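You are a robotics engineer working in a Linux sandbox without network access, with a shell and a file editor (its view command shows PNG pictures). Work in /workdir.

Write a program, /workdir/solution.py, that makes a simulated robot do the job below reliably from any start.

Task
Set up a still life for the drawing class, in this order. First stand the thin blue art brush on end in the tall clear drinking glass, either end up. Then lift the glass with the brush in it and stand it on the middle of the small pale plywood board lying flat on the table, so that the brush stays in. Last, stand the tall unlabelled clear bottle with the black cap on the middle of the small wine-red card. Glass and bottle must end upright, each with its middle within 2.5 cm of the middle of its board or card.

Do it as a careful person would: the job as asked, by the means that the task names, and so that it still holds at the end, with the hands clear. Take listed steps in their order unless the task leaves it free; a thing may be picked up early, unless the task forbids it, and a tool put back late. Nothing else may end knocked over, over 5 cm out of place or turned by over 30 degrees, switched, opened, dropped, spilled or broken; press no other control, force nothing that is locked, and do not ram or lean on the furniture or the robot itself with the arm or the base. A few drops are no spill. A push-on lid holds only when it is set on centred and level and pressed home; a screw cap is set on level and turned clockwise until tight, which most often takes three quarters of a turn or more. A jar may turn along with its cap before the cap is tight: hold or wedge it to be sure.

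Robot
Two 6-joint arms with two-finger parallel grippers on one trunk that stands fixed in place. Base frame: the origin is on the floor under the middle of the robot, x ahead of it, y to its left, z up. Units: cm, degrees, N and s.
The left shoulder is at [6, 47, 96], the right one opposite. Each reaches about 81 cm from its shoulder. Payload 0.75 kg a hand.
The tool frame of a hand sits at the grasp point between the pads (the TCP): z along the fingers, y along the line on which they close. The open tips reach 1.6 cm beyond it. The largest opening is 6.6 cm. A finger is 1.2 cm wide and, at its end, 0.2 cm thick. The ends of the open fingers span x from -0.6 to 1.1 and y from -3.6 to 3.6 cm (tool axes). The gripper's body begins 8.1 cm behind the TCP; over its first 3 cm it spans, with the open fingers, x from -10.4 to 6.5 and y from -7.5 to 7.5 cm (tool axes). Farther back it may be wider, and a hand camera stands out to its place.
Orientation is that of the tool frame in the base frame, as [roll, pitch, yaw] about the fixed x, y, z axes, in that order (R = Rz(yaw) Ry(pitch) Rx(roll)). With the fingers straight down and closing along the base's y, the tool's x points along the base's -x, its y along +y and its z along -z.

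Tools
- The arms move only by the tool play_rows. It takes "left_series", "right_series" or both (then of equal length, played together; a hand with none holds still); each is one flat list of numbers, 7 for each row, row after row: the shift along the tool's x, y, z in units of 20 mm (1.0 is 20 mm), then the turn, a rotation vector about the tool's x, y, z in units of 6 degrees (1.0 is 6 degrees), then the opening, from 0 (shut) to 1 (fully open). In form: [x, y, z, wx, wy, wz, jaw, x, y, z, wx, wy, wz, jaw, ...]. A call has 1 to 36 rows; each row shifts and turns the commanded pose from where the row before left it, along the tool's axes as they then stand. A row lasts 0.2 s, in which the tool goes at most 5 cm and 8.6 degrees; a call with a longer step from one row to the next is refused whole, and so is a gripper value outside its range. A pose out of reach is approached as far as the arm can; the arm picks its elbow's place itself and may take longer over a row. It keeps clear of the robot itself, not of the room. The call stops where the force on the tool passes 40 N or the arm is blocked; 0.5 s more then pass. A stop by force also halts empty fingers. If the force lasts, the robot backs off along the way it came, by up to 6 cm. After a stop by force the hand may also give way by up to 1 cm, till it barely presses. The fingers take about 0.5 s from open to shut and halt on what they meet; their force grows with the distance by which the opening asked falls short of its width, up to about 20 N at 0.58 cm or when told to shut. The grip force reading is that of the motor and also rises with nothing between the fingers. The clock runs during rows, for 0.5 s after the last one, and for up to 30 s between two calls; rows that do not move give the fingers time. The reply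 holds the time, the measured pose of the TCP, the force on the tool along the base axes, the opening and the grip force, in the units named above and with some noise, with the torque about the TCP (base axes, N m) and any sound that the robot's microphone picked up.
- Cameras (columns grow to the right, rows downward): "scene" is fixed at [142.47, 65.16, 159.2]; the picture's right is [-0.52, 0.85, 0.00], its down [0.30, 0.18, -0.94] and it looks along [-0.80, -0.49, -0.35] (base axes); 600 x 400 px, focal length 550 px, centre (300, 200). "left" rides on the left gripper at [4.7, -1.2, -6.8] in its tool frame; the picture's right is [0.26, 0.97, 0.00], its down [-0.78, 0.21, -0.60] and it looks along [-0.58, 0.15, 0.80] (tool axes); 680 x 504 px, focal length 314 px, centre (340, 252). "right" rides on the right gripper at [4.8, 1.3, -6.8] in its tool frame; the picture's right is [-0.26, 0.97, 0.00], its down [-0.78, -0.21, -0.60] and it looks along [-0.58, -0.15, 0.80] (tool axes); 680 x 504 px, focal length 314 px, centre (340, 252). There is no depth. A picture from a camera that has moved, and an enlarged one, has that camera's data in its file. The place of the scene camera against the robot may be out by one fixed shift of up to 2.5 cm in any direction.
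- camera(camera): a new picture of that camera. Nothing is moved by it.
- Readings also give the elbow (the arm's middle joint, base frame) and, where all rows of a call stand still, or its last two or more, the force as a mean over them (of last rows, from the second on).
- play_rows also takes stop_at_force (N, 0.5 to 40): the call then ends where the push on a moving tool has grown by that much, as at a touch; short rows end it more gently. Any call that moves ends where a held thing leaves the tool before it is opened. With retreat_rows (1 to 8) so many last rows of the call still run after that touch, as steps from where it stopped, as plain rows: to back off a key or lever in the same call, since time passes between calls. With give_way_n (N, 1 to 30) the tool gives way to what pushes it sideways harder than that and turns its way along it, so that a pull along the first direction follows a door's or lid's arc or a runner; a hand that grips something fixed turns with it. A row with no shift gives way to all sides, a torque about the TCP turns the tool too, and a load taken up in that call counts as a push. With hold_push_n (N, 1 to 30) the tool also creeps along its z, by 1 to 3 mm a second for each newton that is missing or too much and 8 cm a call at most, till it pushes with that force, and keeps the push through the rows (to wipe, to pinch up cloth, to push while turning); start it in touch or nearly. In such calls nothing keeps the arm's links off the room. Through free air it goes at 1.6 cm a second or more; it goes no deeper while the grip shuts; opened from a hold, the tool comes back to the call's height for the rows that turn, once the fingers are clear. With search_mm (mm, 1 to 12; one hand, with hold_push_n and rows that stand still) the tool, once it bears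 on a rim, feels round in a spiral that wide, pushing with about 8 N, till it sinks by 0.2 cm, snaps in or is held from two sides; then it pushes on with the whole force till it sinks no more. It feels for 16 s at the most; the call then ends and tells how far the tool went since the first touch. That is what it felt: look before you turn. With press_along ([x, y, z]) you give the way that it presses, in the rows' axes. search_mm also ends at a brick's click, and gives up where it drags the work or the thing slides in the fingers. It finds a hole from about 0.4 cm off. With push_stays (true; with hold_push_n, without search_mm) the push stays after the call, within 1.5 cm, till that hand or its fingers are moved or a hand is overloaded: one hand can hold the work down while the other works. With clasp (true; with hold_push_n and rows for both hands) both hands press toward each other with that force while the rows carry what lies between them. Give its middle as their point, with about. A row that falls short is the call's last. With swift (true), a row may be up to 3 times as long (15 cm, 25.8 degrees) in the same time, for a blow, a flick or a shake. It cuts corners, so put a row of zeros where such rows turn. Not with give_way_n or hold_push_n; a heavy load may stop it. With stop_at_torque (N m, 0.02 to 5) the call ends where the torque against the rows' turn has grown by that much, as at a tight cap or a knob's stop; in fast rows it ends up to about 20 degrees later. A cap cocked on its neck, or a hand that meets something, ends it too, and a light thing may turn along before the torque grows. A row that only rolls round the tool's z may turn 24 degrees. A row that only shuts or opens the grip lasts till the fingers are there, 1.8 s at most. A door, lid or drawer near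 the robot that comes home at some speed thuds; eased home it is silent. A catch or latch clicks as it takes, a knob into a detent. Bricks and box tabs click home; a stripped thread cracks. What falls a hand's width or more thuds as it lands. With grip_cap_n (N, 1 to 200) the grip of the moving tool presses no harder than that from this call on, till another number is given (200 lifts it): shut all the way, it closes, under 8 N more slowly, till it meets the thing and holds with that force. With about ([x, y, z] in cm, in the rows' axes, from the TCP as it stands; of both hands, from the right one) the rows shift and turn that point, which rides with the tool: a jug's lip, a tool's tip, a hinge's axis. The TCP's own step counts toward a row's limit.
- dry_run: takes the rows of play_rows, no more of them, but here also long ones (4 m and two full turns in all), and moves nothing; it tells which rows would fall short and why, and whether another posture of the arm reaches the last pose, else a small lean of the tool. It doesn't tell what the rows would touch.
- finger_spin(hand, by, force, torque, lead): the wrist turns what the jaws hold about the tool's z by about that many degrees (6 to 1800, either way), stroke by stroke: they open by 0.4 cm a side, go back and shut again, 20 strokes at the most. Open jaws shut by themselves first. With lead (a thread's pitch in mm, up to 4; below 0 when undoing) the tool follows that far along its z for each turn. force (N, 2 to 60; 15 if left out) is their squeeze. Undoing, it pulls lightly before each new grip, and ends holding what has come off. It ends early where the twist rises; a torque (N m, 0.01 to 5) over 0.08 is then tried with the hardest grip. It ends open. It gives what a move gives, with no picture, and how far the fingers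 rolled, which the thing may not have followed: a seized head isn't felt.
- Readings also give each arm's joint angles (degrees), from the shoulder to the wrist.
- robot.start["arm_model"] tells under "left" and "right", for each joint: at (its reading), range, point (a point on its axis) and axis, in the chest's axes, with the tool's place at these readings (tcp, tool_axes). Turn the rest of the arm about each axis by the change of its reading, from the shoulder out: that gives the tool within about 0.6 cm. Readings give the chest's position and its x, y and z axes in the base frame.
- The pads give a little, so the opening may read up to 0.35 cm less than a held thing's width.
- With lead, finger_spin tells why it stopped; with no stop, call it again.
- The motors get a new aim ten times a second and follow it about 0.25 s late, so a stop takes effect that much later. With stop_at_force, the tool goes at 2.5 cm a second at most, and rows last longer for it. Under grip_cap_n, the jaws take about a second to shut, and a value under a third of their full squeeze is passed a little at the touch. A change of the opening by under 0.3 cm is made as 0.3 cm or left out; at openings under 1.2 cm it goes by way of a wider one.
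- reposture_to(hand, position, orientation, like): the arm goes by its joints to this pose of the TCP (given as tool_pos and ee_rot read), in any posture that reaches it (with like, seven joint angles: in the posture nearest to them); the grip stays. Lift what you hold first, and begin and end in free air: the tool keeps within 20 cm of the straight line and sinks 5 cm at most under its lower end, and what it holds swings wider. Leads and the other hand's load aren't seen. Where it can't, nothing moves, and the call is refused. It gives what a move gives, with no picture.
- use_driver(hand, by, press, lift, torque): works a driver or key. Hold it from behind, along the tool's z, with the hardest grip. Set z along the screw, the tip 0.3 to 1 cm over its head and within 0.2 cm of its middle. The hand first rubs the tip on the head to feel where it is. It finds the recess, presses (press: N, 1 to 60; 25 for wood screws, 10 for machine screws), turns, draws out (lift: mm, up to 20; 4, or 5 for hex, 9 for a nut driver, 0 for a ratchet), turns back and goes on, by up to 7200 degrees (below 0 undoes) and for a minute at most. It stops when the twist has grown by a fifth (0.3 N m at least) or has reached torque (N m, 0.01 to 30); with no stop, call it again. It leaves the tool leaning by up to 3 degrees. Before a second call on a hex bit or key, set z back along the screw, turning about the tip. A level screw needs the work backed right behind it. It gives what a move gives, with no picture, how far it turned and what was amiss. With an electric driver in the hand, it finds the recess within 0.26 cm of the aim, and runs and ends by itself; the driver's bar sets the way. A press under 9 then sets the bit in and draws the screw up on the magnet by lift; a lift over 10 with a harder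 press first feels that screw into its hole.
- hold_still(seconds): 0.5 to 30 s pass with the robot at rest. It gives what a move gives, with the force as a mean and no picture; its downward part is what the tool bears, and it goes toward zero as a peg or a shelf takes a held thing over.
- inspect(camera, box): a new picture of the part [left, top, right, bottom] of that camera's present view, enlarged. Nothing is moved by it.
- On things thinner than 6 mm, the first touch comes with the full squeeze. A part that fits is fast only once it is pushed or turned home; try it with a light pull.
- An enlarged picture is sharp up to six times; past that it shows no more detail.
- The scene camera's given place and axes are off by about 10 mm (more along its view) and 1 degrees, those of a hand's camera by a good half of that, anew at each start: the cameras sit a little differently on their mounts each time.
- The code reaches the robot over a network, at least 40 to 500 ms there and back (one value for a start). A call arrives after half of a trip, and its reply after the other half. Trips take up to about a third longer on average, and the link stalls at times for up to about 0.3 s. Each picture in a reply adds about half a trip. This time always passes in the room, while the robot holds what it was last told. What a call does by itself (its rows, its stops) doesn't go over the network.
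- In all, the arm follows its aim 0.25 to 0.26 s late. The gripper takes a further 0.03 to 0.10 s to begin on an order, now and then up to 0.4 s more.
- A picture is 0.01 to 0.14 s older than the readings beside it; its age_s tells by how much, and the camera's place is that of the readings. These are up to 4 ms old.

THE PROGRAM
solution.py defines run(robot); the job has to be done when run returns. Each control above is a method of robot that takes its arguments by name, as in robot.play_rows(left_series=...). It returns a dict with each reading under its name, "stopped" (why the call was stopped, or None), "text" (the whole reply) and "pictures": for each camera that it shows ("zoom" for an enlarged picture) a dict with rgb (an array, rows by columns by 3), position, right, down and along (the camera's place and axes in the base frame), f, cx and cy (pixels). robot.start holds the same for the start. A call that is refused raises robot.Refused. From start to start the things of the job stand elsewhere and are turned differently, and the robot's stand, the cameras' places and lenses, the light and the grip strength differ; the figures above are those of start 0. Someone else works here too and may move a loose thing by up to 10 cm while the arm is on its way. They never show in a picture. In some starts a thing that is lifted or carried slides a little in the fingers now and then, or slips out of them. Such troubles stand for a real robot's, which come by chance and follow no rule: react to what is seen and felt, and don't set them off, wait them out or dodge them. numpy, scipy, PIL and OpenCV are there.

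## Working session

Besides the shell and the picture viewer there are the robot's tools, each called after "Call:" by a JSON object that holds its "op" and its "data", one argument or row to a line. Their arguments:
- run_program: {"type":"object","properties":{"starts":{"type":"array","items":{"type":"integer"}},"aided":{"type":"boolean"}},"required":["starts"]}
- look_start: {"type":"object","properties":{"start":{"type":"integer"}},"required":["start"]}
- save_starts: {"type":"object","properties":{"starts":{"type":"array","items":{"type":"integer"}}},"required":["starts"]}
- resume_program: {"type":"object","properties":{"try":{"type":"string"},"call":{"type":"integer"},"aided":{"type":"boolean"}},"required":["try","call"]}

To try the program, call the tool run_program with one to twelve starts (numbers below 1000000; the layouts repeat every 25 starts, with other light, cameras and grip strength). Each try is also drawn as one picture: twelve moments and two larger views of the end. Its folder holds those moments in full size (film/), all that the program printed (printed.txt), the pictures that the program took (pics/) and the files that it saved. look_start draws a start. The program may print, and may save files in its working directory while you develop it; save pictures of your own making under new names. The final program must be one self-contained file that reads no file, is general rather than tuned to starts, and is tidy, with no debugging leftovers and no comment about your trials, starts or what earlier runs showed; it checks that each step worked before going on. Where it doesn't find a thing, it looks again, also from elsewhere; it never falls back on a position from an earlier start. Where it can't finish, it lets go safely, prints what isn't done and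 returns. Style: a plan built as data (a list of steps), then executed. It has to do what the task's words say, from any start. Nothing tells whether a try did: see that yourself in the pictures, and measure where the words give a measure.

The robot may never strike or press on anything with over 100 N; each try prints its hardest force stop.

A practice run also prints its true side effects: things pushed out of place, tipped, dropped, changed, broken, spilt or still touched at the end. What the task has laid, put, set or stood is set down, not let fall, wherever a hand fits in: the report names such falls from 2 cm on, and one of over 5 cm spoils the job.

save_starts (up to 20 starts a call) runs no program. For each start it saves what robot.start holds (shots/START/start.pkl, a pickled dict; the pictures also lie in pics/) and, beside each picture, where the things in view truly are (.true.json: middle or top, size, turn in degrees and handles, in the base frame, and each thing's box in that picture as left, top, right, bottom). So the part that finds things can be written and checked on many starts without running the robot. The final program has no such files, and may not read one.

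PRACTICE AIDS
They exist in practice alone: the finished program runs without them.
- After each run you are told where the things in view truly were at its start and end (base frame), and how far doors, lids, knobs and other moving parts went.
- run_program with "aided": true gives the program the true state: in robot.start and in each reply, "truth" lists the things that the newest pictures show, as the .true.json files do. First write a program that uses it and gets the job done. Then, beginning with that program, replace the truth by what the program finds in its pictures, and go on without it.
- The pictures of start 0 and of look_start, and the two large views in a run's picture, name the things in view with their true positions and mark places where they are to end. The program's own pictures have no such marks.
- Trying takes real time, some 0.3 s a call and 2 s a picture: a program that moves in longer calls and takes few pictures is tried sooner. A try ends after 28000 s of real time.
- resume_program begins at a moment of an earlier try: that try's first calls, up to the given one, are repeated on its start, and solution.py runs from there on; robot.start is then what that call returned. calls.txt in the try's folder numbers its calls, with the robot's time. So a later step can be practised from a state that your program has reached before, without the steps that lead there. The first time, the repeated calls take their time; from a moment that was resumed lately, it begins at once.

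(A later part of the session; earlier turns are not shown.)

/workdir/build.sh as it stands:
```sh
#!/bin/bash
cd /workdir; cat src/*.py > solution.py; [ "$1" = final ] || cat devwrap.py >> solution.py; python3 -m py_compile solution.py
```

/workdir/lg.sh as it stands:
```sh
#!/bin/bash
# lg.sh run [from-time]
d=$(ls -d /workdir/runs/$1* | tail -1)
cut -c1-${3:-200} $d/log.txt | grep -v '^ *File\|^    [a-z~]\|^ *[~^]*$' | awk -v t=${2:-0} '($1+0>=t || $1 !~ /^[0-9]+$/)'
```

```bash
cd /workdir && ./lg.sh 026_start78 199 150 | awk '($1>=199&&$1<=205)||($1>=254&&$1<=261)||($1>=307&&$1<=313)||($1>=352&&$1<=385)' | grep -v "  v" | cut -c1-135; grep -h -c "TROUBLE the glass has slid\|TROUBLE the bottle has slid" runs/02[3-6]*/log.txt | tr '\n' ' '
```

```text
  199 right jaw 0 -> 6.18 [ 45.45 -25.72 102.13] brush[ 45.2 -24.1 102.1] glass[ 45.2 -25.3  97.5]
  202     r to [ 45.44 -25.73 105.73] off [ 0.13 -0.17 -0.57]  w6.22 f29.9 brush[ 45.2 -24.2 102.4] glass[ 45.2 -25.5  97.9]
  204     r to [ 45.44 -25.73 105.73] off [-0.08  0.42  0.08]  w6.22 f30.1 brush[ 45.1 -23.6 103. ] glass[ 45.2 -24.9  98.5]
  205     r to [ 45.44 -25.73 105.73] off [ 0.04 -0.27  0.05]  w6.22 f30.3 brush[ 45.2 -24.3 103. ] glass[ 45.2 -25.6  98.5]
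  205 TROUBLE the glass has slid in the fingers
  254 right jaw 0 -> 6.14 [ 45.34 -25.93 102.13] brush[ 45.6 -24.7 102.1] glass[ 45.4 -25.9  97.5]
  257     r to [ 45.33 -25.94 105.75] off [-0.09  0.13 -0.55]  w6.21 f30.3 brush[ 45.9 -24.7 102.1] glass[ 45.3 -25.8  97.5]
  258     r to [ 45.33 -25.94 105.75] off [ 0.24 -0.23 -0.12]  w6.21 f29.8 brush[ 46.3 -25.1 102.6] glass[ 45.7 -26.2  98. ]
  260     r to [ 45.33 -25.94 105.75] off [-0.12  0.12 -0.26]  w6.21 f30.5 brush[ 45.9 -24.7 102.4] glass[ 45.3 -25.8  97.9]
  261     r to [ 45.33 -25.94 105.75] off [ 0.07 -0.13 -0.04]  w6.21 f29.5 brush[ 46.1 -25.  102.7] glass[ 45.5 -26.1  98.1]
  261 TROUBLE the glass has slid in the fingers
  307 right jaw 0 -> 6.13 [ 45.51 -26.22 102.11] brush[ 46.3 -25.  102.1] glass[ 45.6 -26.1  97.5]
  310     r to [ 45.5  -26.21 105.74] off [-0.15 -0.03 -0.77]  w6.13 f30.5 brush[ 46.2 -25.  105. ] glass[ 45.5 -26.1 100.5]
  312     r to [ 45.5  -26.21 105.74] off [0.   0.02 0.31]  w6.27 f0.2 brush[ 46.3 -24.6 102.1] glass[ 45.8 -25.8  97.5]
  313 STOP call 139 stopped in row 1 (right hand): the held thing left the tool; the commanded pose is now the measured one | clock: 31
  313 TROUBLE the right arm fell short: stopped in row 1 (right hand): the held thing left the tool; the commanded pose is now the meas
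  352     r to [ 43.85 -29.29 103.87] off [0.17 0.01 0.09]   brush[ 45.8 -24.6 102.1] glass[ 45.8 -25.9  97.5]
  355     r to [ 45.71 -26.05 102.08] off [ 0.   -0.03 -0.05]   brush[ 45.8 -24.6 102.1] glass[ 45.8 -25.9  97.5]
  356 right jaw 0 -> 6.13 [ 45.8  -26.   102.02] brush[ 46.  -24.6 102.1] glass[ 45.9 -25.9  97.5]
  360     r to [ 45.8  -25.97 105.64] off [-0.09  0.08 -0.69]  w6.13 f29.7 brush[ 46.  -24.5 105.1] glass[ 45.9 -25.8 100.6]
  361     r to [ 45.8  -25.97 105.64] off [ 0.19 -0.27 -0.15]  w6.13 f30.2 brush[ 46.3 -24.9 105.7] glass[ 46.2 -26.1 101.1]
  362     r to [ 45.8  -25.97 105.64] off [-0.14  0.14  0.12]  w6.13 f30.1 brush[ 45.9 -24.5 105.9] glass[ 45.9 -25.7 101.4]
  365     r to [ 45.98 -19.49 105.72] off [-0.09  0.1   0.06]  w6.13 f29.8 brush[ 46.1 -18.  105.6] glass[ 46.1 -19.1 101.1]
  370     r to [ 46.69  -4.68 105.96] off [-0.03 -0.03 -0.3 ]  w6.13 f30.0 brush[ 46.7  -3.2 105.6] glass[ 46.8  -4.3 101. ]
  374     l to [ 38.02  11.67 119.18] off [ 0.25 -0.65 -0.72]   
  377     r to [ 46.3   -4.42 105.95] off [ 0.05  0.03 -0.38]  w6.13 f29.8 brush[ 46.4  -2.8 105.5] glass[ 46.6  -4.  100.9]
  379     r to [ 46.35  -4.38 104.97] off [-0.05 -0.    0.15] touch w6.13 f30.2 brush[ 46.4  -2.8 105. ] glass[ 46.5  -4.  100.5]
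  380     r to [ 46.35  -4.38 104.67] off [-0.11  0.09  0.09] touch w6.13 f30.2 brush[ 46.3  -2.8 104.7] glass[ 46.4  -3.9 100.1]
  381     r to [ 46.35  -4.38 104.37] off [-0.14  0.06  0.06] touch w6.13 f29.9 brush[ 46.2  -2.8 104.3] glass[46.4 -4.  99.7]
  382     r to [ 46.35  -4.38 104.07] off [-0.13  0.07  0.04] touch w6.13 f30.1 brush[ 46.2  -2.8 104. ] glass[46.4 -3.9 99.4]
  383     r to [ 46.35  -4.38 103.77] off [-0.15  0.09  0.29] touch w6.13 f29.9 brush[ 46.2  -2.8 103.9] glass[46.4 -3.9 99.4]
  384     r to [ 46.35  -4.38 103.47] off [-0.18  0.07  0.6 ] touch w6.13 f29.9 brush[ 46.2  -2.8 104. ] glass[46.4 -3.9 99.4]
1 1 0 1 0 0 0 0 2 0 0 1 0 0 0 0 0 0 0 1 0 0 0 0 0 0 0 0 0 1 0 0 2 0 0 0 0 0 0 0 0 0 
```

```bash
cd /workdir && printf '\n\n' | cat - src/3_arm.py > t && mv t src/3_arm.py && ./build.sh final && tail -22 solution.py && grep -c "truth\|pickle\|open(" solution.py; cp -r src src_v5; cp solution.py final_v5.py
```

```text
    try:
        if not any(arm.held for arm in cell.arms.values()):
            return action(cell)
    except troubles as trouble:
        print(f"Trouble: {trouble}.")
    for arm in cell.arms.values():
        for _ in range(3):
            with suppress(*troubles):
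                let_go(cell, arm)
                break
    return None


def run(robot):
    """Work at the first step that doesn't hold; after each attempt, check all steps begun so far."""
    cell, done, attempts = Cell(robot), 0, [0] * len(PLAN)
    while done < len(PLAN) and attempts[done] < ATTEMPTS:
        attempts[done] += 1
        guarded(PLAN[done].do, cell)
        done = next((k for k, step in enumerate(PLAN) if not (attempts[k] and guarded(step.holds, cell))), len(PLAN))
    guarded(Cell.park, cell)
    print("Not done: " + "; ".join(step.aim for step in PLAN[done:]) + "." if PLAN[done:] else "Done.")
0
```

Call:
{"op": "run_program", "data": {
  "starts": [100,101,102,103,104,105,106,107,108,109,110,111],
  "aided": false
}}

```text
start 100: the program ran to its end; ended at 313 s after 144 calls; force stops 0; side effects: none; picture: runs/027_start100/film.png
truly, at the start (base frame, cm): art brush middle [61.5, -28.0, 90.5], turned 131.0 degrees; tall glass middle [45.2, -28.2, 97.5], turned -54.0 degrees; rough plywood blank middle [55.5, -5.3, 90.9], turned 3.0 degrees; drawing ink bottle middle [61.5, 12.9, 101.4], turned -41.0 degrees; book cover board middle [45.7, 14.1, 90.1], turned -173.0 degrees
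truly, at the end (base frame, cm): art brush middle [57.0, -4.4, 103.8], turned 60.0 degrees; tall glass middle [56.2, -5.4, 99.3], turned -47.0 degrees; rough plywood blank middle [55.5, -5.3, 90.9], turned 3.0 degrees; drawing ink bottle middle [45.9, 14.3, 101.7], turned -43.0 degrees; book cover board middle [45.7, 14.1, 90.1], turned -173.0 degrees; lid middle [45.9, 14.3, 112.6], turned -43.0 degrees
truly, parts that move: lino brayer roller turns from 0 (shut) to 360 (open) degrees: -4 at the start, -4 to -4 on the way, -4 at the end; wide brayer roller turns from 0 (shut) to 360 (open) degrees: -1.5 at the start, -1.5 to -1.5 on the way, -1.5 at the end; soap spray bottle trigger turns from 0 (shut) to 20 (open) degrees: -0 at the start, -0 to -0 on the way, -0 at the end
Done.

start 101: the program ran to its end; ended at 461 s after 215 calls; force stops 0; side effects: none; picture: runs/027_start101/film.png
truly, at the start (base frame, cm): art brush middle [60.5, -25.5, 90.5], turned -154.0 degrees; tall glass middle [44.5, -21.1, 97.5], turned 18.0 degrees; rough plywood blank middle [54.8, 0.5, 90.9], turned -9.0 degrees; drawing ink bottle middle [67.5, 33.1, 101.4], turned 115.0 degrees; book cover board middle [44.8, 22.9, 90.1], turned -2.0 degrees; lid middle [67.5, 33.1, 112.3], turned 115.0 degrees
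truly, at the end (base frame, cm): art brush middle [55.5, 1.3, 103.9], turned 69.0 degrees; tall glass middle [55.1, 0.2, 99.3], turned 24.0 degrees; rough plywood blank middle [54.8, 0.5, 90.9], turned -9.0 degrees; drawing ink bottle middle [44.8, 22.6, 101.7], turned 106.0 degrees; book cover board middle [44.8, 22.9, 90.1], turned -2.0 degrees; lid middle [44.8, 22.6, 112.6], turned 106.0 degrees
truly, parts that move: lino brayer roller turns from 0 (shut) to 360 (open) degrees: -4 at the start, -4 to -4 on the way, -4 at the end; wide brayer roller turns from 0 (shut) to 360 (open) degrees: -1.5 at the start, -1.5 to -1.5 on the way, -1.5 at the end; soap spray bottle trigger turns from 0 (shut) to 20 (open) degrees: -0 at the start, -0 to -0 on the way, -0 at the end
Trouble: the glass has slid in the fingers.
Done.

start 102: the program ran to its end; ended at 371 s after 160 calls; force stops 0; side effects: none; picture: runs/027_start102/film.png
truly, at the start (base frame, cm): art brush middle [60.7, -25.2, 90.5], turned -144.0 degrees; tall glass middle [43.6, -31.9, 97.5], turned 156.0 degrees; rough plywood blank middle [48.1, -3.9, 90.9], turned -18.0 degrees; drawing ink bottle middle [71.4, 13.3, 101.4], turned 67.0 degrees; book cover board middle [45.8, 12.5, 90.1], turned -72.0 degrees
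truly, at the end (base frame, cm): art brush middle [49.2, -3.2, 103.9], turned 57.0 degrees; tall glass middle [48.3, -4.0, 99.3], turned 175.0 degrees; rough plywood blank middle [48.1, -3.9, 90.9], turned -18.0 degrees; drawing ink bottle middle [46.4, 12.9, 101.7], turned 68.0 degrees; book cover board middle [45.8, 12.5, 90.1], turned -72.0 degrees; lid middle [46.4, 12.9, 112.6], turned 68.0 degrees
truly, parts that move: lino brayer roller turns from 0 (shut) to 360 (open) degrees: -4 at the start, -4 to -4 on the way, -4 at the end; soap spray bottle trigger turns from 0 (shut) to 20 (open) degrees: -0 at the start, -0 to -0 on the way, -0 at the end; wide brayer roller turns from 0 (shut) to 360 (open) degrees: -1.5 at the start, -1.5 to -1.5 on the way, -1.5 at the end
Trouble: the brush isn't where it was.
Done.

start 103: the program ran to its end; ended at 337 s after 144 calls; force stops 0; side effects: none; picture: runs/027_start103/film.png
truly, at the start (base frame, cm): art brush middle [61.4, -34.4, 90.5], turned -150.0 degrees; tall glass middle [45.2, -25.3, 97.5], turned 141.0 degrees; rough plywood blank middle [46.2, -4.4, 90.9], turned 92.0 degrees; drawing ink bottle middle [63.5, 30.5, 101.4], turned -49.0 degrees; book cover board middle [44.1, 14.0, 90.1], turned 178.0 degrees; lid middle [63.5, 30.5, 112.3], turned -49.0 degrees
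truly, at the end (base frame, cm): art brush middle [46.5, -3.1, 103.9], turned 82.0 degrees; tall glass middle [46.7, -4.4, 99.3], turned 152.0 degrees; rough plywood blank middle [46.2, -4.4, 90.9], turned 92.0 degrees; drawing ink bottle middle [44.2, 13.4, 101.7], turned -68.0 degrees; book cover board middle [44.1, 14.0, 90.1], turned 178.0 degrees; lid middle [44.2, 13.4, 112.6], turned -68.0 degrees
truly, parts that move: lino brayer roller turns from 0 (shut) to 360 (open) degrees: -4 at the start, -4 to -4 on the way, -4 at the end; wide brayer roller turns from 0 (shut) to 360 (open) degrees: -1.5 at the start, -1.5 to -1.5 on the way, -1.5 at the end; soap spray bottle trigger turns from 0 (shut) to 20 (open) degrees: -0 at the start, -0 to -0 on the way, -0 at the end
Done.

start 104: the program ran to its end; ended at 355 s after 142 calls; force stops 0; side effects: none; picture: runs/027_start104/film.png
truly, at the start (base frame, cm): art brush middle [64.0, -30.1, 90.5], turned 53.0 degrees; tall glass middle [55.5, -14.7, 97.5], turned -132.0 degrees; rough plywood blank middle [53.5, 6.3, 90.9], turned 67.0 degrees; drawing ink bottle middle [58.7, 34.3, 101.4], turned 12.0 degrees; book cover board middle [46.5, 29.8, 90.1], turned 3.0 degrees; lid middle [58.7, 34.3, 112.3], turned 12.0 degrees
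truly, at the end (base frame, cm): art brush middle [54.8, 7.9, 104.2], turned -129.0 degrees; tall glass middle [53.8, 6.3, 99.3], turned -124.0 degrees; rough plywood blank middle [53.5, 6.3, 90.9], turned 67.0 degrees; drawing ink bottle middle [46.7, 30.3, 101.7], turned 10.0 degrees; book cover board middle [46.5, 29.8, 90.1], turned 3.0 degrees; lid middle [46.7, 30.3, 112.6], turned 10.0 degrees
truly, parts that move: lino brayer roller turns from 0 (shut) to 360 (open) degrees: -4 at the start, -4 to -4 on the way, -4 at the end; wide brayer roller turns from 0 (shut) to 360 (open) degrees: -1.5 at the start, -1.5 to -1.5 on the way, -1.5 at the end
Done.

start 105: the program ran to its end; ended at 339 s after 138 calls; force stops 0; side effects: none; picture: runs/027_start105/film.png
truly, at the start (base frame, cm): art brush middle [66.3, -26.2, 90.5], turned 129.0 degrees; tall glass middle [52.7, -10.8, 97.5], turned 90.0 degrees; rough plywood blank middle [59.3, 2.6, 90.9], turned 10.0 degrees; drawing ink bottle middle [69.3, 20.7, 101.4], turned -164.0 degrees; book cover board middle [53.9, 21.0, 90.1], turned 104.0 degrees
truly, at the end (base frame, cm): art brush middle [58.9, 2.7, 103.9], turned 124.0 degrees; tall glass middle [60.0, 1.9, 99.3], turned 89.0 degrees; rough plywood blank middle [59.3, 2.6, 90.9], turned 10.0 degrees; drawing ink bottle middle [54.6, 21.5, 101.7], turned -164.0 degrees; book cover board middle [53.9, 21.0, 90.1], turned 104.0 degrees; lid middle [54.6, 21.5, 112.6], turned -164.0 degrees
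truly, parts that move: lino brayer roller turns from 0 (shut) to 360 (open) degrees: -4 at the start, -4 to -4 on the way, -4 at the end; wide brayer roller turns from 0 (shut) to 360 (open) degrees: -1.5 at the start, -1.5 to -1.5 on the way, -1.5 at the end; soap spray bottle trigger turns from 0 (shut) to 20 (open) degrees: -0 at the start, -0 to -0 on the way, -0 at the end
Done.

start 106: the program ran to its end; ended at 307 s after 136 calls; force stops 0; side effects: none; picture: runs/027_start106/film.png
truly, at the start (base frame, cm): art brush middle [59.8, -24.8, 90.5], turned -133.0 degrees; tall glass middle [46.0, -25.1, 97.5], turned -56.0 degrees; rough plywood blank middle [52.5, -2.6, 90.9], turned 31.0 degrees; drawing ink bottle middle [54.1, 23.1, 101.4], turned -84.0 degrees; book cover board middle [47.0, 13.2, 90.1], turned -90.0 degrees; lid middle [54.1, 23.1, 112.3], turned -84.0 degrees
truly, at the end (base frame, cm): art brush middle [51.7, -3.2, 103.9], turned 123.0 degrees; tall glass middle [52.6, -4.1, 99.3], turned -18.0 degrees; rough plywood blank middle [52.5, -2.6, 90.9], turned 31.0 degrees; drawing ink bottle middle [47.2, 13.2, 101.7], turned -89.0 degrees; book cover board middle [47.0, 13.2, 90.1], turned -90.0 degrees; lid middle [47.2, 13.2, 112.6], turned -89.0 degrees
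truly, parts that move: lino brayer roller turns from 0 (shut) to 360 (open) degrees: -4 at the start, -4 to -4 on the way, -4 at the end; wide brayer roller turns from 0 (shut) to 360 (open) degrees: -1.5 at the start, -1.5 to -1.5 on the way, -1.5 at the end
Done.

start 107: the program ran to its end; ended at 313 s after 150 calls; force stops 0; side effects: none; picture: runs/027_start107/film.png
truly, at the start (base frame, cm): art brush middle [60.5, -37.8, 90.5], turned -7.0 degrees; tall glass middle [48.7, -19.4, 97.5], turned -25.0 degrees; rough plywood blank middle [51.0, -4.9, 90.9], turned -180.0 degrees; drawing ink bottle middle [69.4, 12.2, 101.4], turned 23.0 degrees; book cover board middle [46.8, 20.9, 90.1], turned -84.0 degrees
truly, at the end (base frame, cm): art brush middle [51.5, -4.0, 103.8], turned -136.0 degrees; tall glass middle [50.3, -4.6, 99.3], turned -47.0 degrees; rough plywood blank middle [51.0, -4.9, 90.9], turned -180.0 degrees; drawing ink bottle middle [47.1, 20.6, 101.7], turned 25.0 degrees; book cover board middle [46.8, 20.9, 90.1], turned -85.0 degrees; lid middle [47.1, 20.6, 112.6], turned 25.0 degrees
truly, parts that move: lino brayer roller turns from 0 (shut) to 360 (open) degrees: -4 at the start, -4 to -4 on the way, -4 at the end; soap spray bottle trigger turns from 0 (shut) to 20 (open) degrees: -0 at the start, -0 to -0 on the way, -0 at the end; wide brayer roller turns from 0 (shut) to 360 (open) degrees: -1.5 at the start, -1.5 to -1.5 on the way, -1.5 at the end
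Done.

start 108: the program ran to its end; ended at 341 s after 141 calls; force stops 0; side effects: none; picture: runs/027_start108/film.png
truly, at the start (base frame, cm): art brush middle [64.8, -34.1, 90.5], turned 73.0 degrees; tall glass middle [54.9, -26.7, 97.5], turned -83.0 degrees; rough plywood blank middle [63.0, -8.5, 90.9], turned 85.0 degrees; drawing ink bottle middle [65.0, 28.7, 101.4], turned 42.0 degrees; book cover board middle [49.7, 17.5, 90.1], turned -168.0 degrees; lid middle [65.0, 28.7, 112.3], turned 42.0 degrees
truly, at the end (base frame, cm): art brush middle [62.7, -7.3, 104.1], turned -83.0 degrees; tall glass middle [62.9, -9.0, 99.3], turned -63.0 degrees; rough plywood blank middle [63.0, -8.5, 90.9], turned 85.0 degrees; drawing ink bottle middle [50.2, 17.7, 101.7], turned 31.0 degrees; book cover board middle [49.7, 17.5, 90.1], turned -168.0 degrees; lid middle [50.2, 17.7, 112.6], turned 31.0 degrees
truly, parts that move: lino brayer roller turns from 0 (shut) to 360 (open) degrees: -4 at the start, -4 to -4 on the way, -4 at the end; wide brayer roller turns from 0 (shut) to 360 (open) degrees: -1.5 at the start, -1.5 to -1.5 on the way, -1.5 at the end; soap spray bottle trigger turns from 0 (shut) to 20 (open) degrees: -0 at the start, -0 to -0 on the way, -0 at the end
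Done.

start 109: the program ran to its end; ended at 308 s after 146 calls; force stops 0; side effects: none; picture: runs/027_start109/film.png
truly, at the start (base frame, cm): art brush middle [52.0, -40.6, 90.5], turned 115.0 degrees; tall glass middle [47.5, -22.0, 97.5], turned -99.0 degrees; rough plywood blank middle [50.4, -8.6, 90.9], turned -15.0 degrees; drawing ink bottle middle [55.0, 24.6, 101.4], turned -95.0 degrees; book cover board middle [54.1, 10.7, 90.1], turned 35.0 degrees; lid middle [55.0, 24.6, 112.3], turned -95.0 degrees
truly, at the end (base frame, cm): art brush middle [50.8, -7.9, 103.8], turned 86.0 degrees; tall glass middle [50.8, -9.2, 99.3], turned -92.0 degrees; rough plywood blank middle [50.4, -8.6, 90.9], turned -15.0 degrees; drawing ink bottle middle [54.4, 9.6, 101.7], turned -102.0 degrees; book cover board middle [54.1, 10.7, 90.1], turned 35.0 degrees; lid middle [54.4, 9.6, 112.6], turned -102.0 degrees
truly, parts that move: lino brayer roller turns from 0 (shut) to 360 (open) degrees: -4 at the start, -4 to -4 on the way, -4 at the end
Done.

start 110: the program ran to its end; ended at 319 s after 150 calls; force stops 0; side effects: none; picture: runs/027_start110/film.png
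truly, at the start (base frame, cm): art brush middle [50.1, -19.0, 90.5], turned 32.0 degrees; tall glass middle [42.6, -5.2, 97.5], turned -11.0 degrees; rough plywood blank middle [46.3, 12.0, 90.9], turned 11.0 degrees; drawing ink bottle middle [60.7, 32.8, 101.4], turned -63.0 degrees; book cover board middle [47.2, 32.3, 90.1], turned -16.0 degrees; lid middle [60.7, 32.8, 112.3], turned -63.0 degrees
truly, at the end (base frame, cm): art brush middle [46.4, 13.8, 104.2], turned -69.0 degrees; tall glass middle [46.5, 12.0, 99.3], turned -11.0 degrees; rough plywood blank middle [46.3, 12.0, 90.9], turned 11.0 degrees; drawing ink bottle middle [47.3, 31.8, 101.7], turned -62.0 degrees; book cover board middle [47.2, 32.3, 90.1], turned -16.0 degrees; lid middle [47.3, 31.8, 112.6], turned -62.0 degrees
truly, parts that move: lino brayer roller turns from 0 (shut) to 360 (open) degrees: -4 at the start, -4 to -4 on the way, -4 at the end; soap spray bottle trigger turns from 0 (shut) to 20 (open) degrees: -0 at the start, -0 to -0 on the way, -0 at the end
Done.

start 111: the program ran to its end; ended at 344 s after 153 calls; force stops 0; side effects: none; picture: runs/027_start111/film.png
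truly, at the start (base frame, cm): art brush middle [58.3, -31.4, 90.5], turned -20.0 degrees; tall glass middle [49.9, -11.7, 97.5], turned 81.0 degrees; rough plywood blank middle [51.1, 7.0, 90.9], turned 141.0 degrees; drawing ink bottle middle [71.8, 30.6, 101.4], turned -32.0 degrees; book cover board middle [44.6, 24.9, 90.1], turned -2.0 degrees
truly, at the end (base frame, cm): art brush middle [52.2, 7.2, 104.2], turned -134.0 degrees; tall glass middle [51.0, 5.8, 99.3], turned 48.0 degrees; rough plywood blank middle [51.1, 7.0, 90.9], turned 142.0 degrees; drawing ink bottle middle [45.2, 24.1, 101.7], turned -36.0 degrees; book cover board middle [44.6, 24.9, 90.1], turned -2.0 degrees; lid middle [45.2, 24.1, 112.6], turned -36.0 degrees
truly, parts that move: lino brayer roller turns from 0 (shut) to 360 (open) degrees: -4 at the start, -4 to -4 on the way, -4 at the end; wide brayer roller turns from 0 (shut) to 360 (open) degrees: -1.5 at the start, -1.5 to -1.5 on the way, -1.5 at the end; soap spray bottle trigger turns from 0 (shut) to 20 (open) degrees: -0 at the start, -0 to -0 on the way, -0 at the end
Done.
```

View /workdir/runs/027_start106/film.png

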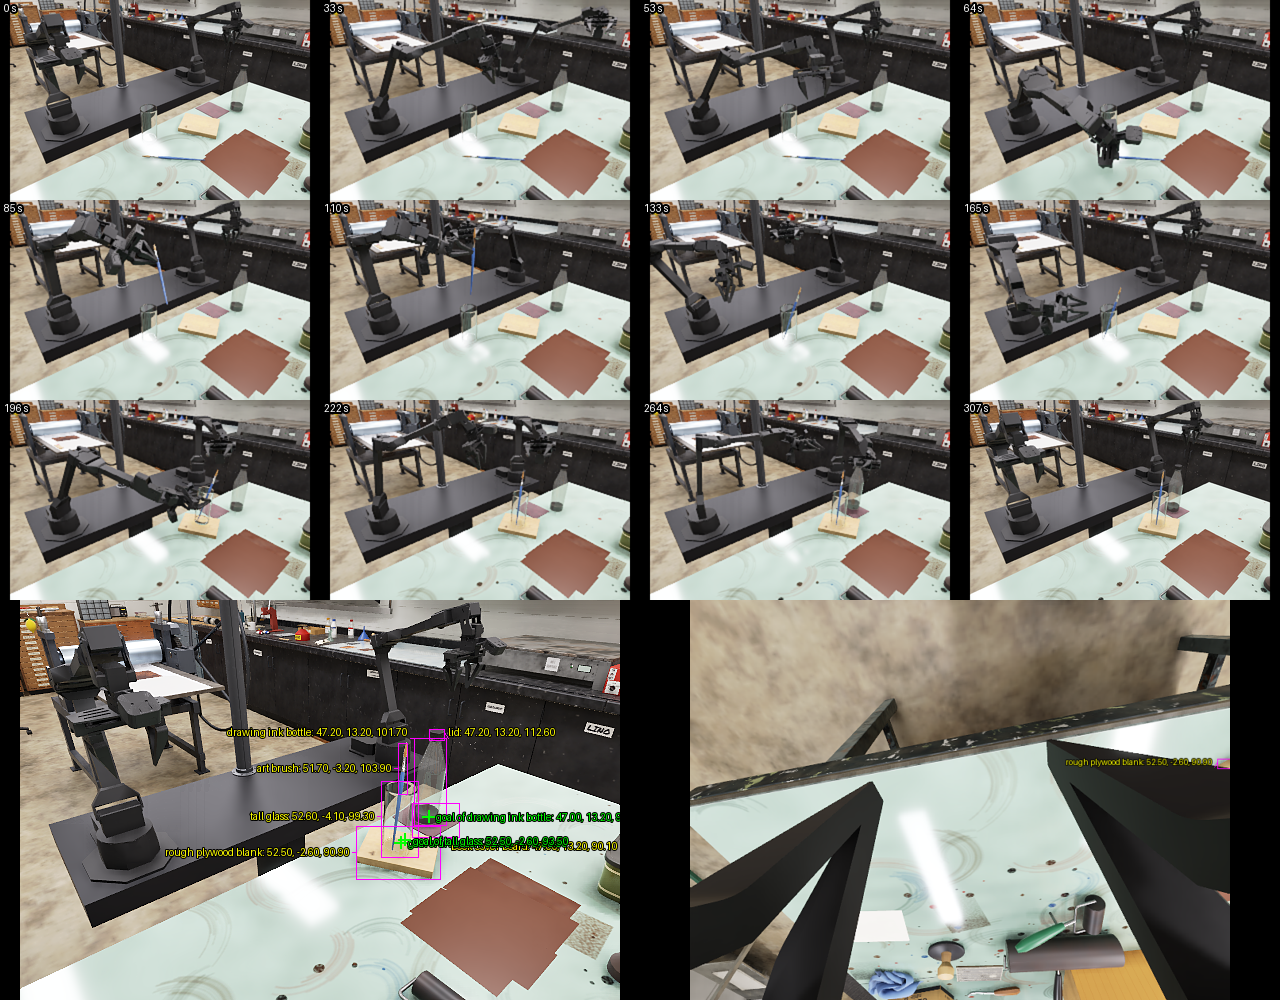

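Call:
{"op": "run_program", "data": {
  "starts": [112,113,114,115,116,117,118,119,120,121,122,123],
  "aided": false
}}

```text
start 112: the program ran to its end; ended at 317 s after 141 calls; force stops 0; side effects: none; picture: runs/028_start112/film.png
truly, at the start (base frame, cm): art brush middle [61.6, -37.4, 90.5], turned 89.0 degrees; tall glass middle [51.8, -29.8, 97.5], turned 46.0 degrees; rough plywood blank middle [57.7, -10.7, 90.9], turned 162.0 degrees; drawing ink bottle middle [59.6, 8.3, 101.4], turned -27.0 degrees; book cover board middle [49.7, 22.7, 90.1], turned -60.0 degrees
truly, at the end (base frame, cm): art brush middle [57.9, -9.5, 103.9], turned -97.0 degrees; tall glass middle [58.1, -10.9, 99.3], turned 52.0 degrees; rough plywood blank middle [57.7, -10.7, 90.9], turned 162.0 degrees; drawing ink bottle middle [50.3, 22.7, 101.7], turned -27.0 degrees; book cover board middle [49.7, 22.7, 90.1], turned -60.0 degrees; lid middle [50.3, 22.7, 112.6], turned -27.0 degrees
truly, parts that move: lino brayer roller turns from 0 (shut) to 360 (open) degrees: -4 at the start, -4 to -4 on the way, -4 at the end; wide brayer roller turns from 0 (shut) to 360 (open) degrees: -1.5 at the start, -1.5 to -1.5 on the way, -1.5 at the end
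Done.

start 113: the program ran to its end; ended at 402 s after 148 calls; force stops 0; side effects: none; picture: runs/028_start113/film.png
truly, at the start (base frame, cm): art brush middle [58.8, -25.9, 90.5], turned -142.0 degrees; tall glass middle [59.0, -7.5, 97.5], turned 174.0 degrees; rough plywood blank middle [50.3, 7.7, 90.9], turned 98.0 degrees; drawing ink bottle middle [60.6, 33.6, 101.4], turned 157.0 degrees; book cover board middle [47.1, 28.6, 90.1], turned -163.0 degrees; lid middle [60.6, 33.6, 112.3], turned 156.0 degrees
truly, at the end (base frame, cm): art brush middle [50.5, 9.5, 104.1], turned 84.0 degrees; tall glass middle [50.3, 7.9, 99.3], turned -174.0 degrees; rough plywood blank middle [50.3, 7.7, 90.9], turned 98.0 degrees; drawing ink bottle middle [47.2, 28.5, 101.7], turned 152.0 degrees; book cover board middle [47.1, 28.6, 90.1], turned -163.0 degrees; lid middle [47.2, 28.5, 112.6], turned 152.0 degrees
truly, parts that move: lino brayer roller turns from 0 (shut) to 360 (open) degrees: -4 at the start, -4 to -4 on the way, -4 at the end; wide brayer roller turns from 0 (shut) to 360 (open) degrees: -1.5 at the start, -1.5 to -1.5 on the way, -1.5 at the end; soap spray bottle trigger turns from 0 (shut) to 20 (open) degrees: -0 at the start, -0 to -0 on the way, -0 at the end
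Done.

start 114: the program ran to its end; ended at 555 s after 263 calls; force stops 0; side effects: none; picture: runs/028_start114/film.png
truly, at the start (base frame, cm): art brush middle [62.1, -34.4, 90.5], turned 21.0 degrees; tall glass middle [60.3, -24.4, 97.5], turned 91.0 degrees; rough plywood blank middle [51.8, -10.1, 90.9], turned 89.0 degrees; drawing ink bottle middle [71.5, 16.1, 101.4], turned 60.0 degrees; book cover board middle [53.6, 21.3, 90.1], turned -41.0 degrees
truly, at the end (base frame, cm): art brush middle [54.2, -9.7, 104.3], turned 177.0 degrees; tall glass middle [52.2, -10.1, 99.3], turned 93.0 degrees; rough plywood blank middle [51.8, -10.1, 90.9], turned 89.0 degrees; drawing ink bottle middle [54.1, 21.4, 101.7], turned 59.0 degrees; book cover board middle [53.6, 21.3, 90.1], turned -41.0 degrees; lid middle [54.1, 21.4, 112.6], turned 59.0 degrees
truly, parts that move: lino brayer roller turns from 0 (shut) to 360 (open) degrees: -4 at the start, -4 to -4 on the way, -4 at the end; soap spray bottle trigger turns from 0 (shut) to 20 (open) degrees: -0 at the start, -0 to -0 on the way, -0 at the end; wide brayer roller turns from 0 (shut) to 360 (open) degrees: -1.5 at the start, -1.5 to -1.5 on the way, -1.5 at the end
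Done.

start 115: the program ran to its end; ended at 319 s after 138 calls; force stops 0; side effects: none; picture: runs/028_start115/film.png
truly, at the start (base frame, cm): art brush middle [56.9, -21.4, 90.5], turned 59.0 degrees; tall glass middle [55.6, -5.3, 97.5], turned -77.0 degrees; rough plywood blank middle [59.0, 8.8, 90.9], turned -96.0 degrees; drawing ink bottle middle [69.5, 37.2, 101.4], turned -51.0 degrees; book cover board middle [50.8, 27.4, 90.1], turned 163.0 degrees; lid middle [69.5, 37.2, 112.3], turned -51.0 degrees
truly, at the end (base frame, cm): art brush middle [57.4, 10.1, 104.2], turned -44.0 degrees; tall glass middle [58.6, 8.8, 99.3], turned -64.0 degrees; rough plywood blank middle [59.0, 8.8, 90.9], turned -96.0 degrees; drawing ink bottle middle [51.0, 27.4, 101.7], turned -64.0 degrees; book cover board middle [50.8, 27.4, 90.1], turned 163.0 degrees; lid middle [51.0, 27.4, 112.6], turned -64.0 degrees
truly, parts that move: lino brayer roller turns from 0 (shut) to 360 (open) degrees: -4 at the start, -4 to -4 on the way, -4 at the end; wide brayer roller turns from 0 (shut) to 360 (open) degrees: -1.5 at the start, -1.5 to -1.5 on the way, -1.5 at the end; soap spray bottle trigger turns from 0 (shut) to 20 (open) degrees: -0 at the start, -0 to -0 on the way, -0 at the end
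Done.

start 116: the program ran to its end; ended at 360 s after 154 calls; force stops 0; side effects: none; picture: runs/028_start116/film.png
truly, at the start (base frame, cm): art brush middle [56.6, -42.1, 90.5], turned 97.0 degrees; tall glass middle [46.3, -26.8, 97.5], turned -129.0 degrees; rough plywood blank middle [54.6, -6.0, 90.9], turned -114.0 degrees; drawing ink bottle middle [51.5, 24.4, 101.4], turned 140.0 degrees; book cover board middle [47.0, 10.7, 90.1], turned -90.0 degrees; lid middle [51.5, 24.4, 112.3], turned 140.0 degrees
truly, at the end (base frame, cm): art brush middle [55.3, -5.7, 103.8], turned 81.0 degrees; tall glass middle [55.2, -7.0, 99.3], turned -120.0 degrees; rough plywood blank middle [54.6, -6.0, 90.9], turned -114.0 degrees; drawing ink bottle middle [47.9, 11.0, 101.7], turned 132.0 degrees; book cover board middle [47.0, 10.7, 90.1], turned -90.0 degrees; lid middle [47.9, 11.0, 112.6], turned 132.0 degrees
truly, parts that move: lino brayer roller turns from 0 (shut) to 360 (open) degrees: -4 at the start, -4 to -4 on the way, -4 at the end; wide brayer roller turns from 0 (shut) to 360 (open) degrees: -1.5 at the start, -1.5 to -1.5 on the way, -1.5 at the end
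Done.

start 117: the program ran to its end; ended at 357 s after 154 calls; force stops 0; side effects: none; picture: runs/028_start117/film.png
truly, at the start (base frame, cm): art brush middle [55.9, -23.1, 90.5], turned -82.0 degrees; tall glass middle [43.3, -22.7, 97.5], turned 109.0 degrees; rough plywood blank middle [54.9, 6.1, 90.9], turned 22.0 degrees; drawing ink bottle middle [61.2, 27.7, 101.4], turned 159.0 degrees; book cover board middle [45.7, 28.2, 90.1], turned -105.0 degrees; lid middle [61.2, 27.7, 112.3], turned 159.0 degrees
truly, at the end (base frame, cm): art brush middle [54.0, 7.7, 103.9], turned 87.0 degrees; tall glass middle [54.3, 6.4, 99.3], turned 120.0 degrees; rough plywood blank middle [54.9, 6.1, 90.9], turned 22.0 degrees; drawing ink bottle middle [45.8, 28.2, 101.7], turned 154.0 degrees; book cover board middle [45.7, 28.2, 90.1], turned -105.0 degrees; lid middle [45.8, 28.2, 112.6], turned 154.0 degrees
truly, parts that move: lino brayer roller turns from 0 (shut) to 360 (open) degrees: -4 at the start, -4 to -4 on the way, -4 at the end; wide brayer roller turns from 0 (shut) to 360 (open) degrees: -1.5 at the start, -1.5 to -1.5 on the way, -1.5 at the end; soap spray bottle trigger turns from 0 (shut) to 20 (open) degrees: -0 at the start, -0 to -0 on the way, -0 at the end
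Done.

start 118: the program ran to its end; ended at 521 s after 259 calls; force stops 0; side effects: none; picture: runs/028_start118/film.png
truly, at the start (base frame, cm): art brush middle [59.8, -13.9, 90.5], turned -83.0 degrees; tall glass middle [50.7, -12.7, 97.5], turned 30.0 degrees; rough plywood blank middle [57.2, 6.1, 90.9], turned -2.0 degrees; drawing ink bottle middle [58.1, 41.7, 101.4], turned -13.0 degrees; book cover board middle [45.9, 35.4, 90.1], turned 144.0 degrees; lid middle [58.1, 41.7, 112.3], turned -13.0 degrees
truly, at the end (base frame, cm): art brush middle [59.0, 6.5, 103.8], turned 40.0 degrees; tall glass middle [58.0, 5.5, 99.3], turned 25.0 degrees; rough plywood blank middle [57.2, 6.1, 90.9], turned -2.0 degrees; drawing ink bottle middle [45.8, 34.8, 101.7], turned -15.0 degrees; book cover board middle [45.9, 35.4, 90.1], turned 144.0 degrees; lid middle [45.8, 34.8, 112.6], turned -15.0 degrees
truly, parts that move: lino brayer roller turns from 0 (shut) to 360 (open) degrees: -4 at the start, -4 to -4 on the way, -4 at the end; wide brayer roller turns from 0 (shut) to 360 (open) degrees: -1.5 at the start, -1.5 to -1.5 on the way, -1.5 at the end
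Trouble: the glass has slid in the fingers.
Trouble: the right arm fell short: stopped in row 4 (right hand): the held thing left the tool; the commanded pose is now the measured one.
Trouble: the brush isn't where it was.
Done.

start 119: the program ran to its end; ended at 484 s after 163 calls; force stops 0; side effects: none; picture: runs/028_start119/film.png
truly, at the start (base frame, cm): art brush middle [63.6, -42.3, 90.5], turned 132.0 degrees; tall glass middle [44.5, -35.4, 97.5], turned -164.0 degrees; rough plywood blank middle [55.9, -10.3, 90.9], turned -173.0 degrees; drawing ink bottle middle [49.9, 18.5, 101.4], turned 167.0 degrees; book cover board middle [45.3, 5.5, 90.1], turned -172.0 degrees; lid middle [49.9, 18.5, 112.3], turned 167.0 degrees
truly, at the end (base frame, cm): art brush middle [57.5, -10.1, 103.8], turned 12.0 degrees; tall glass middle [56.1, -10.0, 99.3], turned -152.0 degrees; rough plywood blank middle [55.9, -10.3, 90.9], turned -173.0 degrees; drawing ink bottle middle [46.1, 5.3, 101.7], turned 161.0 degrees; book cover board middle [45.3, 5.5, 90.1], turned -172.0 degrees; lid middle [46.1, 5.3, 112.6], turned 161.0 degrees
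truly, parts that move: lino brayer roller turns from 0 (shut) to 360 (open) degrees: -4 at the start, -4 to -4 on the way, -4 at the end; wide brayer roller turns from 0 (shut) to 360 (open) degrees: -1.5 at the start, -1.5 to -1.5 on the way, -1.5 at the end; soap spray bottle trigger turns from 0 (shut) to 20 (open) degrees: -0 at the start, -0 to -0 on the way, -0 at the end
Done.

start 120: the program ran to its end; ended at 336 s after 148 calls; force stops 0; side effects: none; picture: runs/028_start120/film.png
truly, at the start (base frame, cm): art brush middle [61.5, -28.9, 90.5], turned -129.0 degrees; tall glass middle [44.7, -23.2, 97.5], turned 146.0 degrees; rough plywood blank middle [56.0, -6.4, 90.9], turned 9.0 degrees; drawing ink bottle middle [62.0, 11.6, 101.4], turned -122.0 degrees; book cover board middle [45.9, 12.1, 90.1], turned 28.0 degrees
truly, at the end (base frame, cm): art brush middle [58.3, -5.8, 104.3], turned 41.0 degrees; tall glass middle [57.0, -7.0, 99.3], turned 143.0 degrees; rough plywood blank middle [56.0, -6.4, 90.9], turned 9.0 degrees; drawing ink bottle middle [46.4, 12.1, 101.7], turned -125.0 degrees; book cover board middle [45.9, 12.1, 90.1], turned 28.0 degrees; lid middle [46.4, 12.1, 112.6], turned -125.0 degrees
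truly, parts that move: lino brayer roller turns from 0 (shut) to 360 (open) degrees: -4 at the start, -4 to -4 on the way, -4 at the end; wide brayer roller turns from 0 (shut) to 360 (open) degrees: -1.5 at the start, -1.5 to -1.5 on the way, -1.5 at the end; soap spray bottle trigger turns from 0 (shut) to 20 (open) degrees: -0 at the start, -0 to -0 on the way, -0 at the end
Done.

start 121: the program ran to its end; ended at 369 s after 143 calls; force stops 0; side effects: none; picture: runs/028_start121/film.png
truly, at the start (base frame, cm): art brush middle [63.4, -38.2, 90.5], turned 174.0 degrees; tall glass middle [49.2, -25.1, 97.5], turned 142.0 degrees; rough plywood blank middle [47.6, -7.8, 90.9], turned -60.0 degrees; drawing ink bottle middle [56.7, 19.4, 101.4], turned -67.0 degrees; book cover board middle [47.0, 8.4, 90.1], turned -90.0 degrees; lid middle [56.7, 19.4, 112.3], turned -67.0 degrees
truly, at the end (base frame, cm): art brush middle [50.1, -7.1, 104.2], turned 26.0 degrees; tall glass middle [48.4, -7.7, 99.3], turned 149.0 degrees; rough plywood blank middle [47.6, -7.8, 90.9], turned -60.0 degrees; drawing ink bottle middle [47.4, 8.8, 101.7], turned -76.0 degrees; book cover board middle [47.0, 8.4, 90.1], turned -90.0 degrees; lid middle [47.4, 8.8, 112.6], turned -76.0 degrees
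truly, parts that move: lino brayer roller turns from 0 (shut) to 360 (open) degrees: -4 at the start, -4 to -4 on the way, -4 at the end; wide brayer roller turns from 0 (shut) to 360 (open) degrees: -1.5 at the start, -1.5 to -1.5 on the way, -1.5 at the end
Done.

start 122: the program ran to its end; ended at 346 s after 147 calls; force stops 0; side effects: none; picture: runs/028_start122/film.png
truly, at the start (base frame, cm): art brush middle [61.2, -36.0, 90.5], turned 152.0 degrees; tall glass middle [56.6, -16.5, 97.5], turned -95.0 degrees; rough plywood blank middle [58.5, 3.7, 90.9], turned 82.0 degrees; drawing ink bottle middle [65.7, 33.6, 101.4], turned 79.0 degrees; book cover board middle [49.9, 24.5, 90.1], turned 77.0 degrees; lid middle [65.7, 33.6, 112.3], turned 79.0 degrees
truly, at the end (base frame, cm): art brush middle [58.0, 3.9, 103.9], turned 109.0 degrees; tall glass middle [58.2, 2.6, 99.3], turned -53.0 degrees; rough plywood blank middle [58.5, 3.7, 90.9], turned 82.0 degrees; drawing ink bottle middle [50.3, 23.6, 101.7], turned 74.0 degrees; book cover board middle [49.9, 24.5, 90.1], turned 77.0 degrees; lid middle [50.3, 23.6, 112.6], turned 74.0 degrees
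truly, parts that move: lino brayer roller turns from 0 (shut) to 360 (open) degrees: -4 at the start, -4 to -4 on the way, -4 at the end; wide brayer roller turns from 0 (shut) to 360 (open) degrees: -1.5 at the start, -1.5 to -1.5 on the way, -1.5 at the end; soap spray bottle trigger turns from 0 (shut) to 20 (open) degrees: -0 at the start, -0 to -0 on the way, -0 at the end
Done.

start 123: the program ran to its end; ended at 343 s after 145 calls; force stops 0; side effects: none; picture: runs/028_start123/film.png
truly, at the start (base frame, cm): art brush middle [48.4, -31.8, 90.5], turned 27.0 degrees; tall glass middle [58.1, -18.2, 97.5], turned -149.0 degrees; rough plywood blank middle [56.1, -2.2, 90.9], turned -163.0 degrees; drawing ink bottle middle [55.2, 33.5, 101.4], turned -75.0 degrees; book cover board middle [48.6, 18.7, 90.1], turned -61.0 degrees; lid middle [55.2, 33.5, 112.3], turned -75.0 degrees
truly, at the end (base frame, cm): art brush middle [55.4, -1.2, 104.1], turned -38.0 degrees; tall glass middle [57.0, -2.2, 99.3], turned -142.0 degrees; rough plywood blank middle [56.1, -2.2, 90.9], turned -163.0 degrees; drawing ink bottle middle [49.1, 18.8, 101.7], turned -86.0 degrees; book cover board middle [48.6, 18.7, 90.1], turned -61.0 degrees; lid middle [49.1, 18.8, 112.6], turned -86.0 degrees
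truly, parts that move: lino brayer roller turns from 0 (shut) to 360 (open) degrees: -4 at the start, -4 to -4 on the way, -4 at the end; wide brayer roller turns from 0 (shut) to 360 (open) degrees: -1.5 at the start, -1.5 to -1.5 on the way, -1.5 at the end
Done.
```

View /workdir/runs/028_start114/film.png

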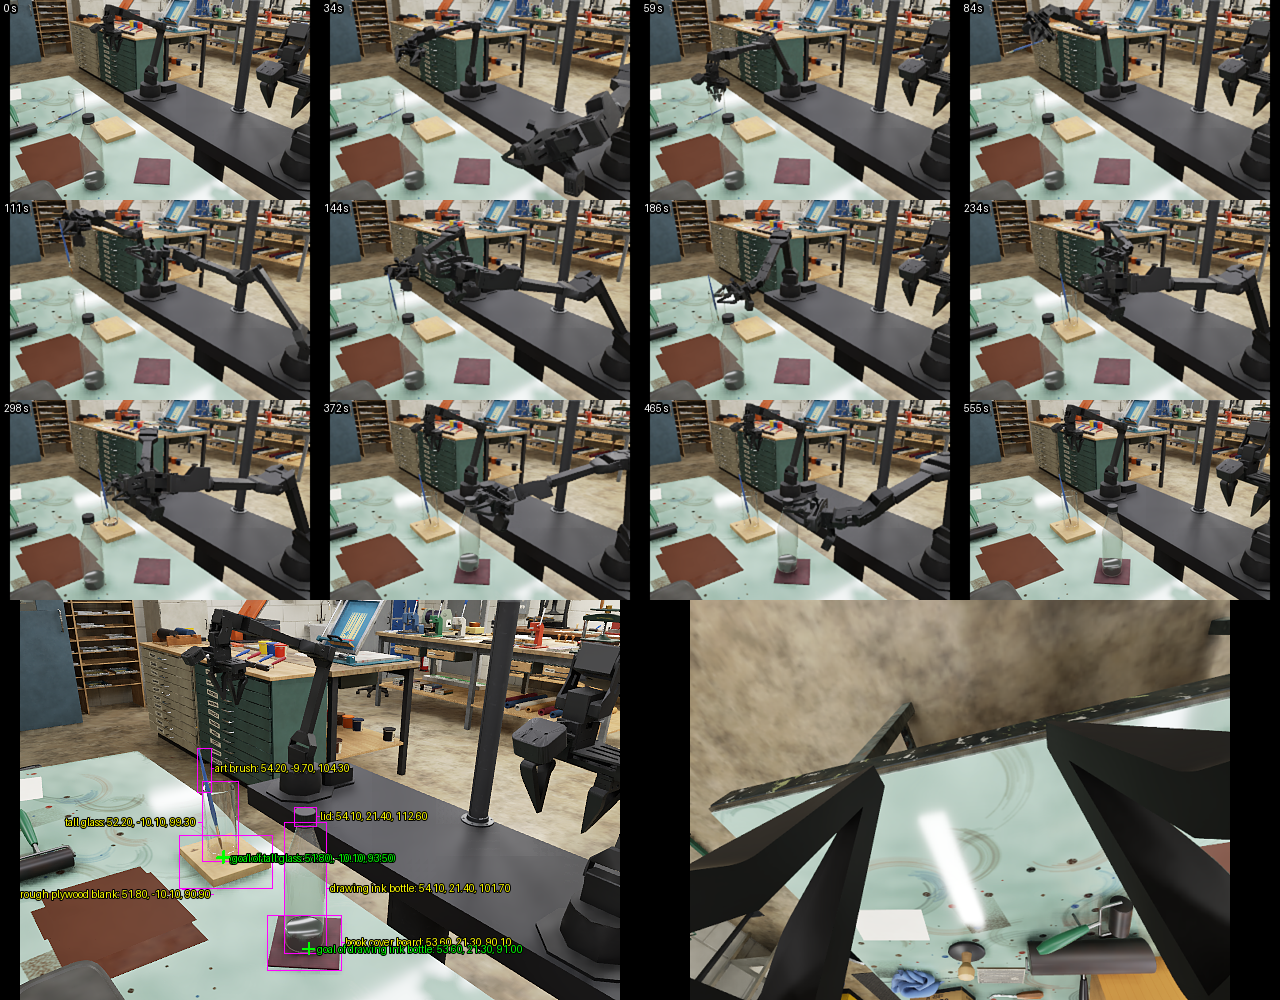

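View /workdir/runs/028_start118/film.png

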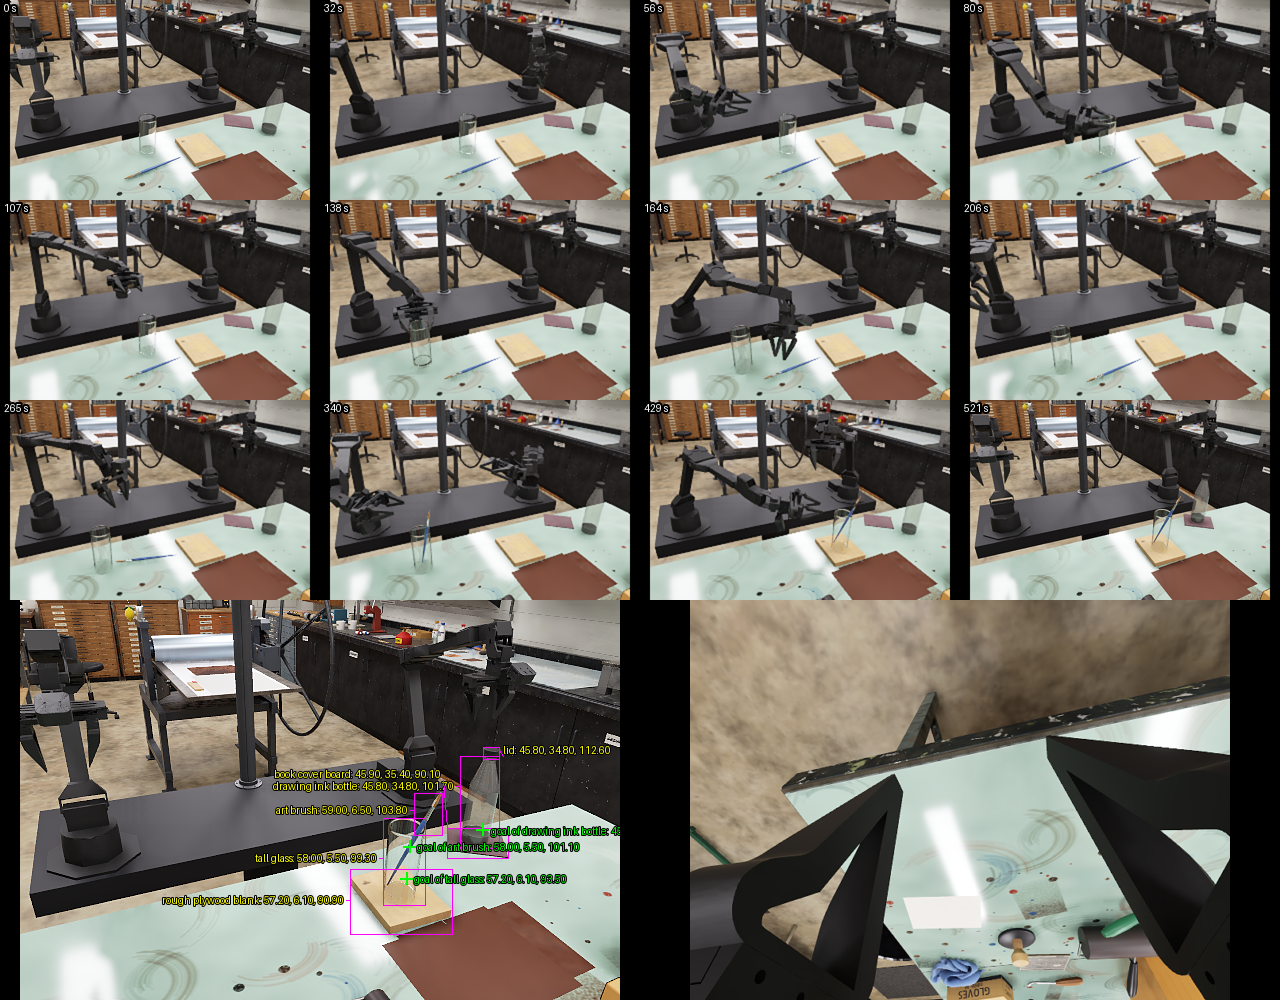

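```bash
cd /workdir && cmp solution.py runs/028_start123/solution.py && echo same && grep -n -i "start [0-9]\|trial\|debug\|earlier run\|TODO" solution.py; grep -n "print(" solution.py; awk '$4=="camera"{printf "%s ",$2}' runs/028_start114/calls.txt
```

```text
same
1462:        print(f"Trouble: {trouble}.")
1479:    print("Not done: " + "; ".join(step.aim for step in PLAN[done:]) + "." if PLAN[done:] else "Done.")
6.1 22.6 27.9 31.4 34.4 38.0 40.8 54.2 57.5 61.2 96.7 111.2 119.1 133.7 150.6 159.8 174.5 177.9 180.6 182.8 187.5 192.2 196.8 203.2 206.0 208.4 209.4 212.0 214.4 228.0 233.7 241.0 243.7 256.4 259.6 262.4 264.4 269.1 274.4 277.1 283.4 286.5 288.7 289.7 292.1 298.5 313.2 318.7 325.9 328.6 346.7 349.7 352.5 357.3 364.2 366.9 371.9 375.5 382.2 389.9 392.6 408.1 414.1 420.9 423.6 427.0 446.6 449.8 452.5 457.2 462.4 465.0 467.5 471.2 479.6 494.4 497.2 498.1 500.7 503.1 506.9 525.2 531.4 538.3 541.4 544.6 
```

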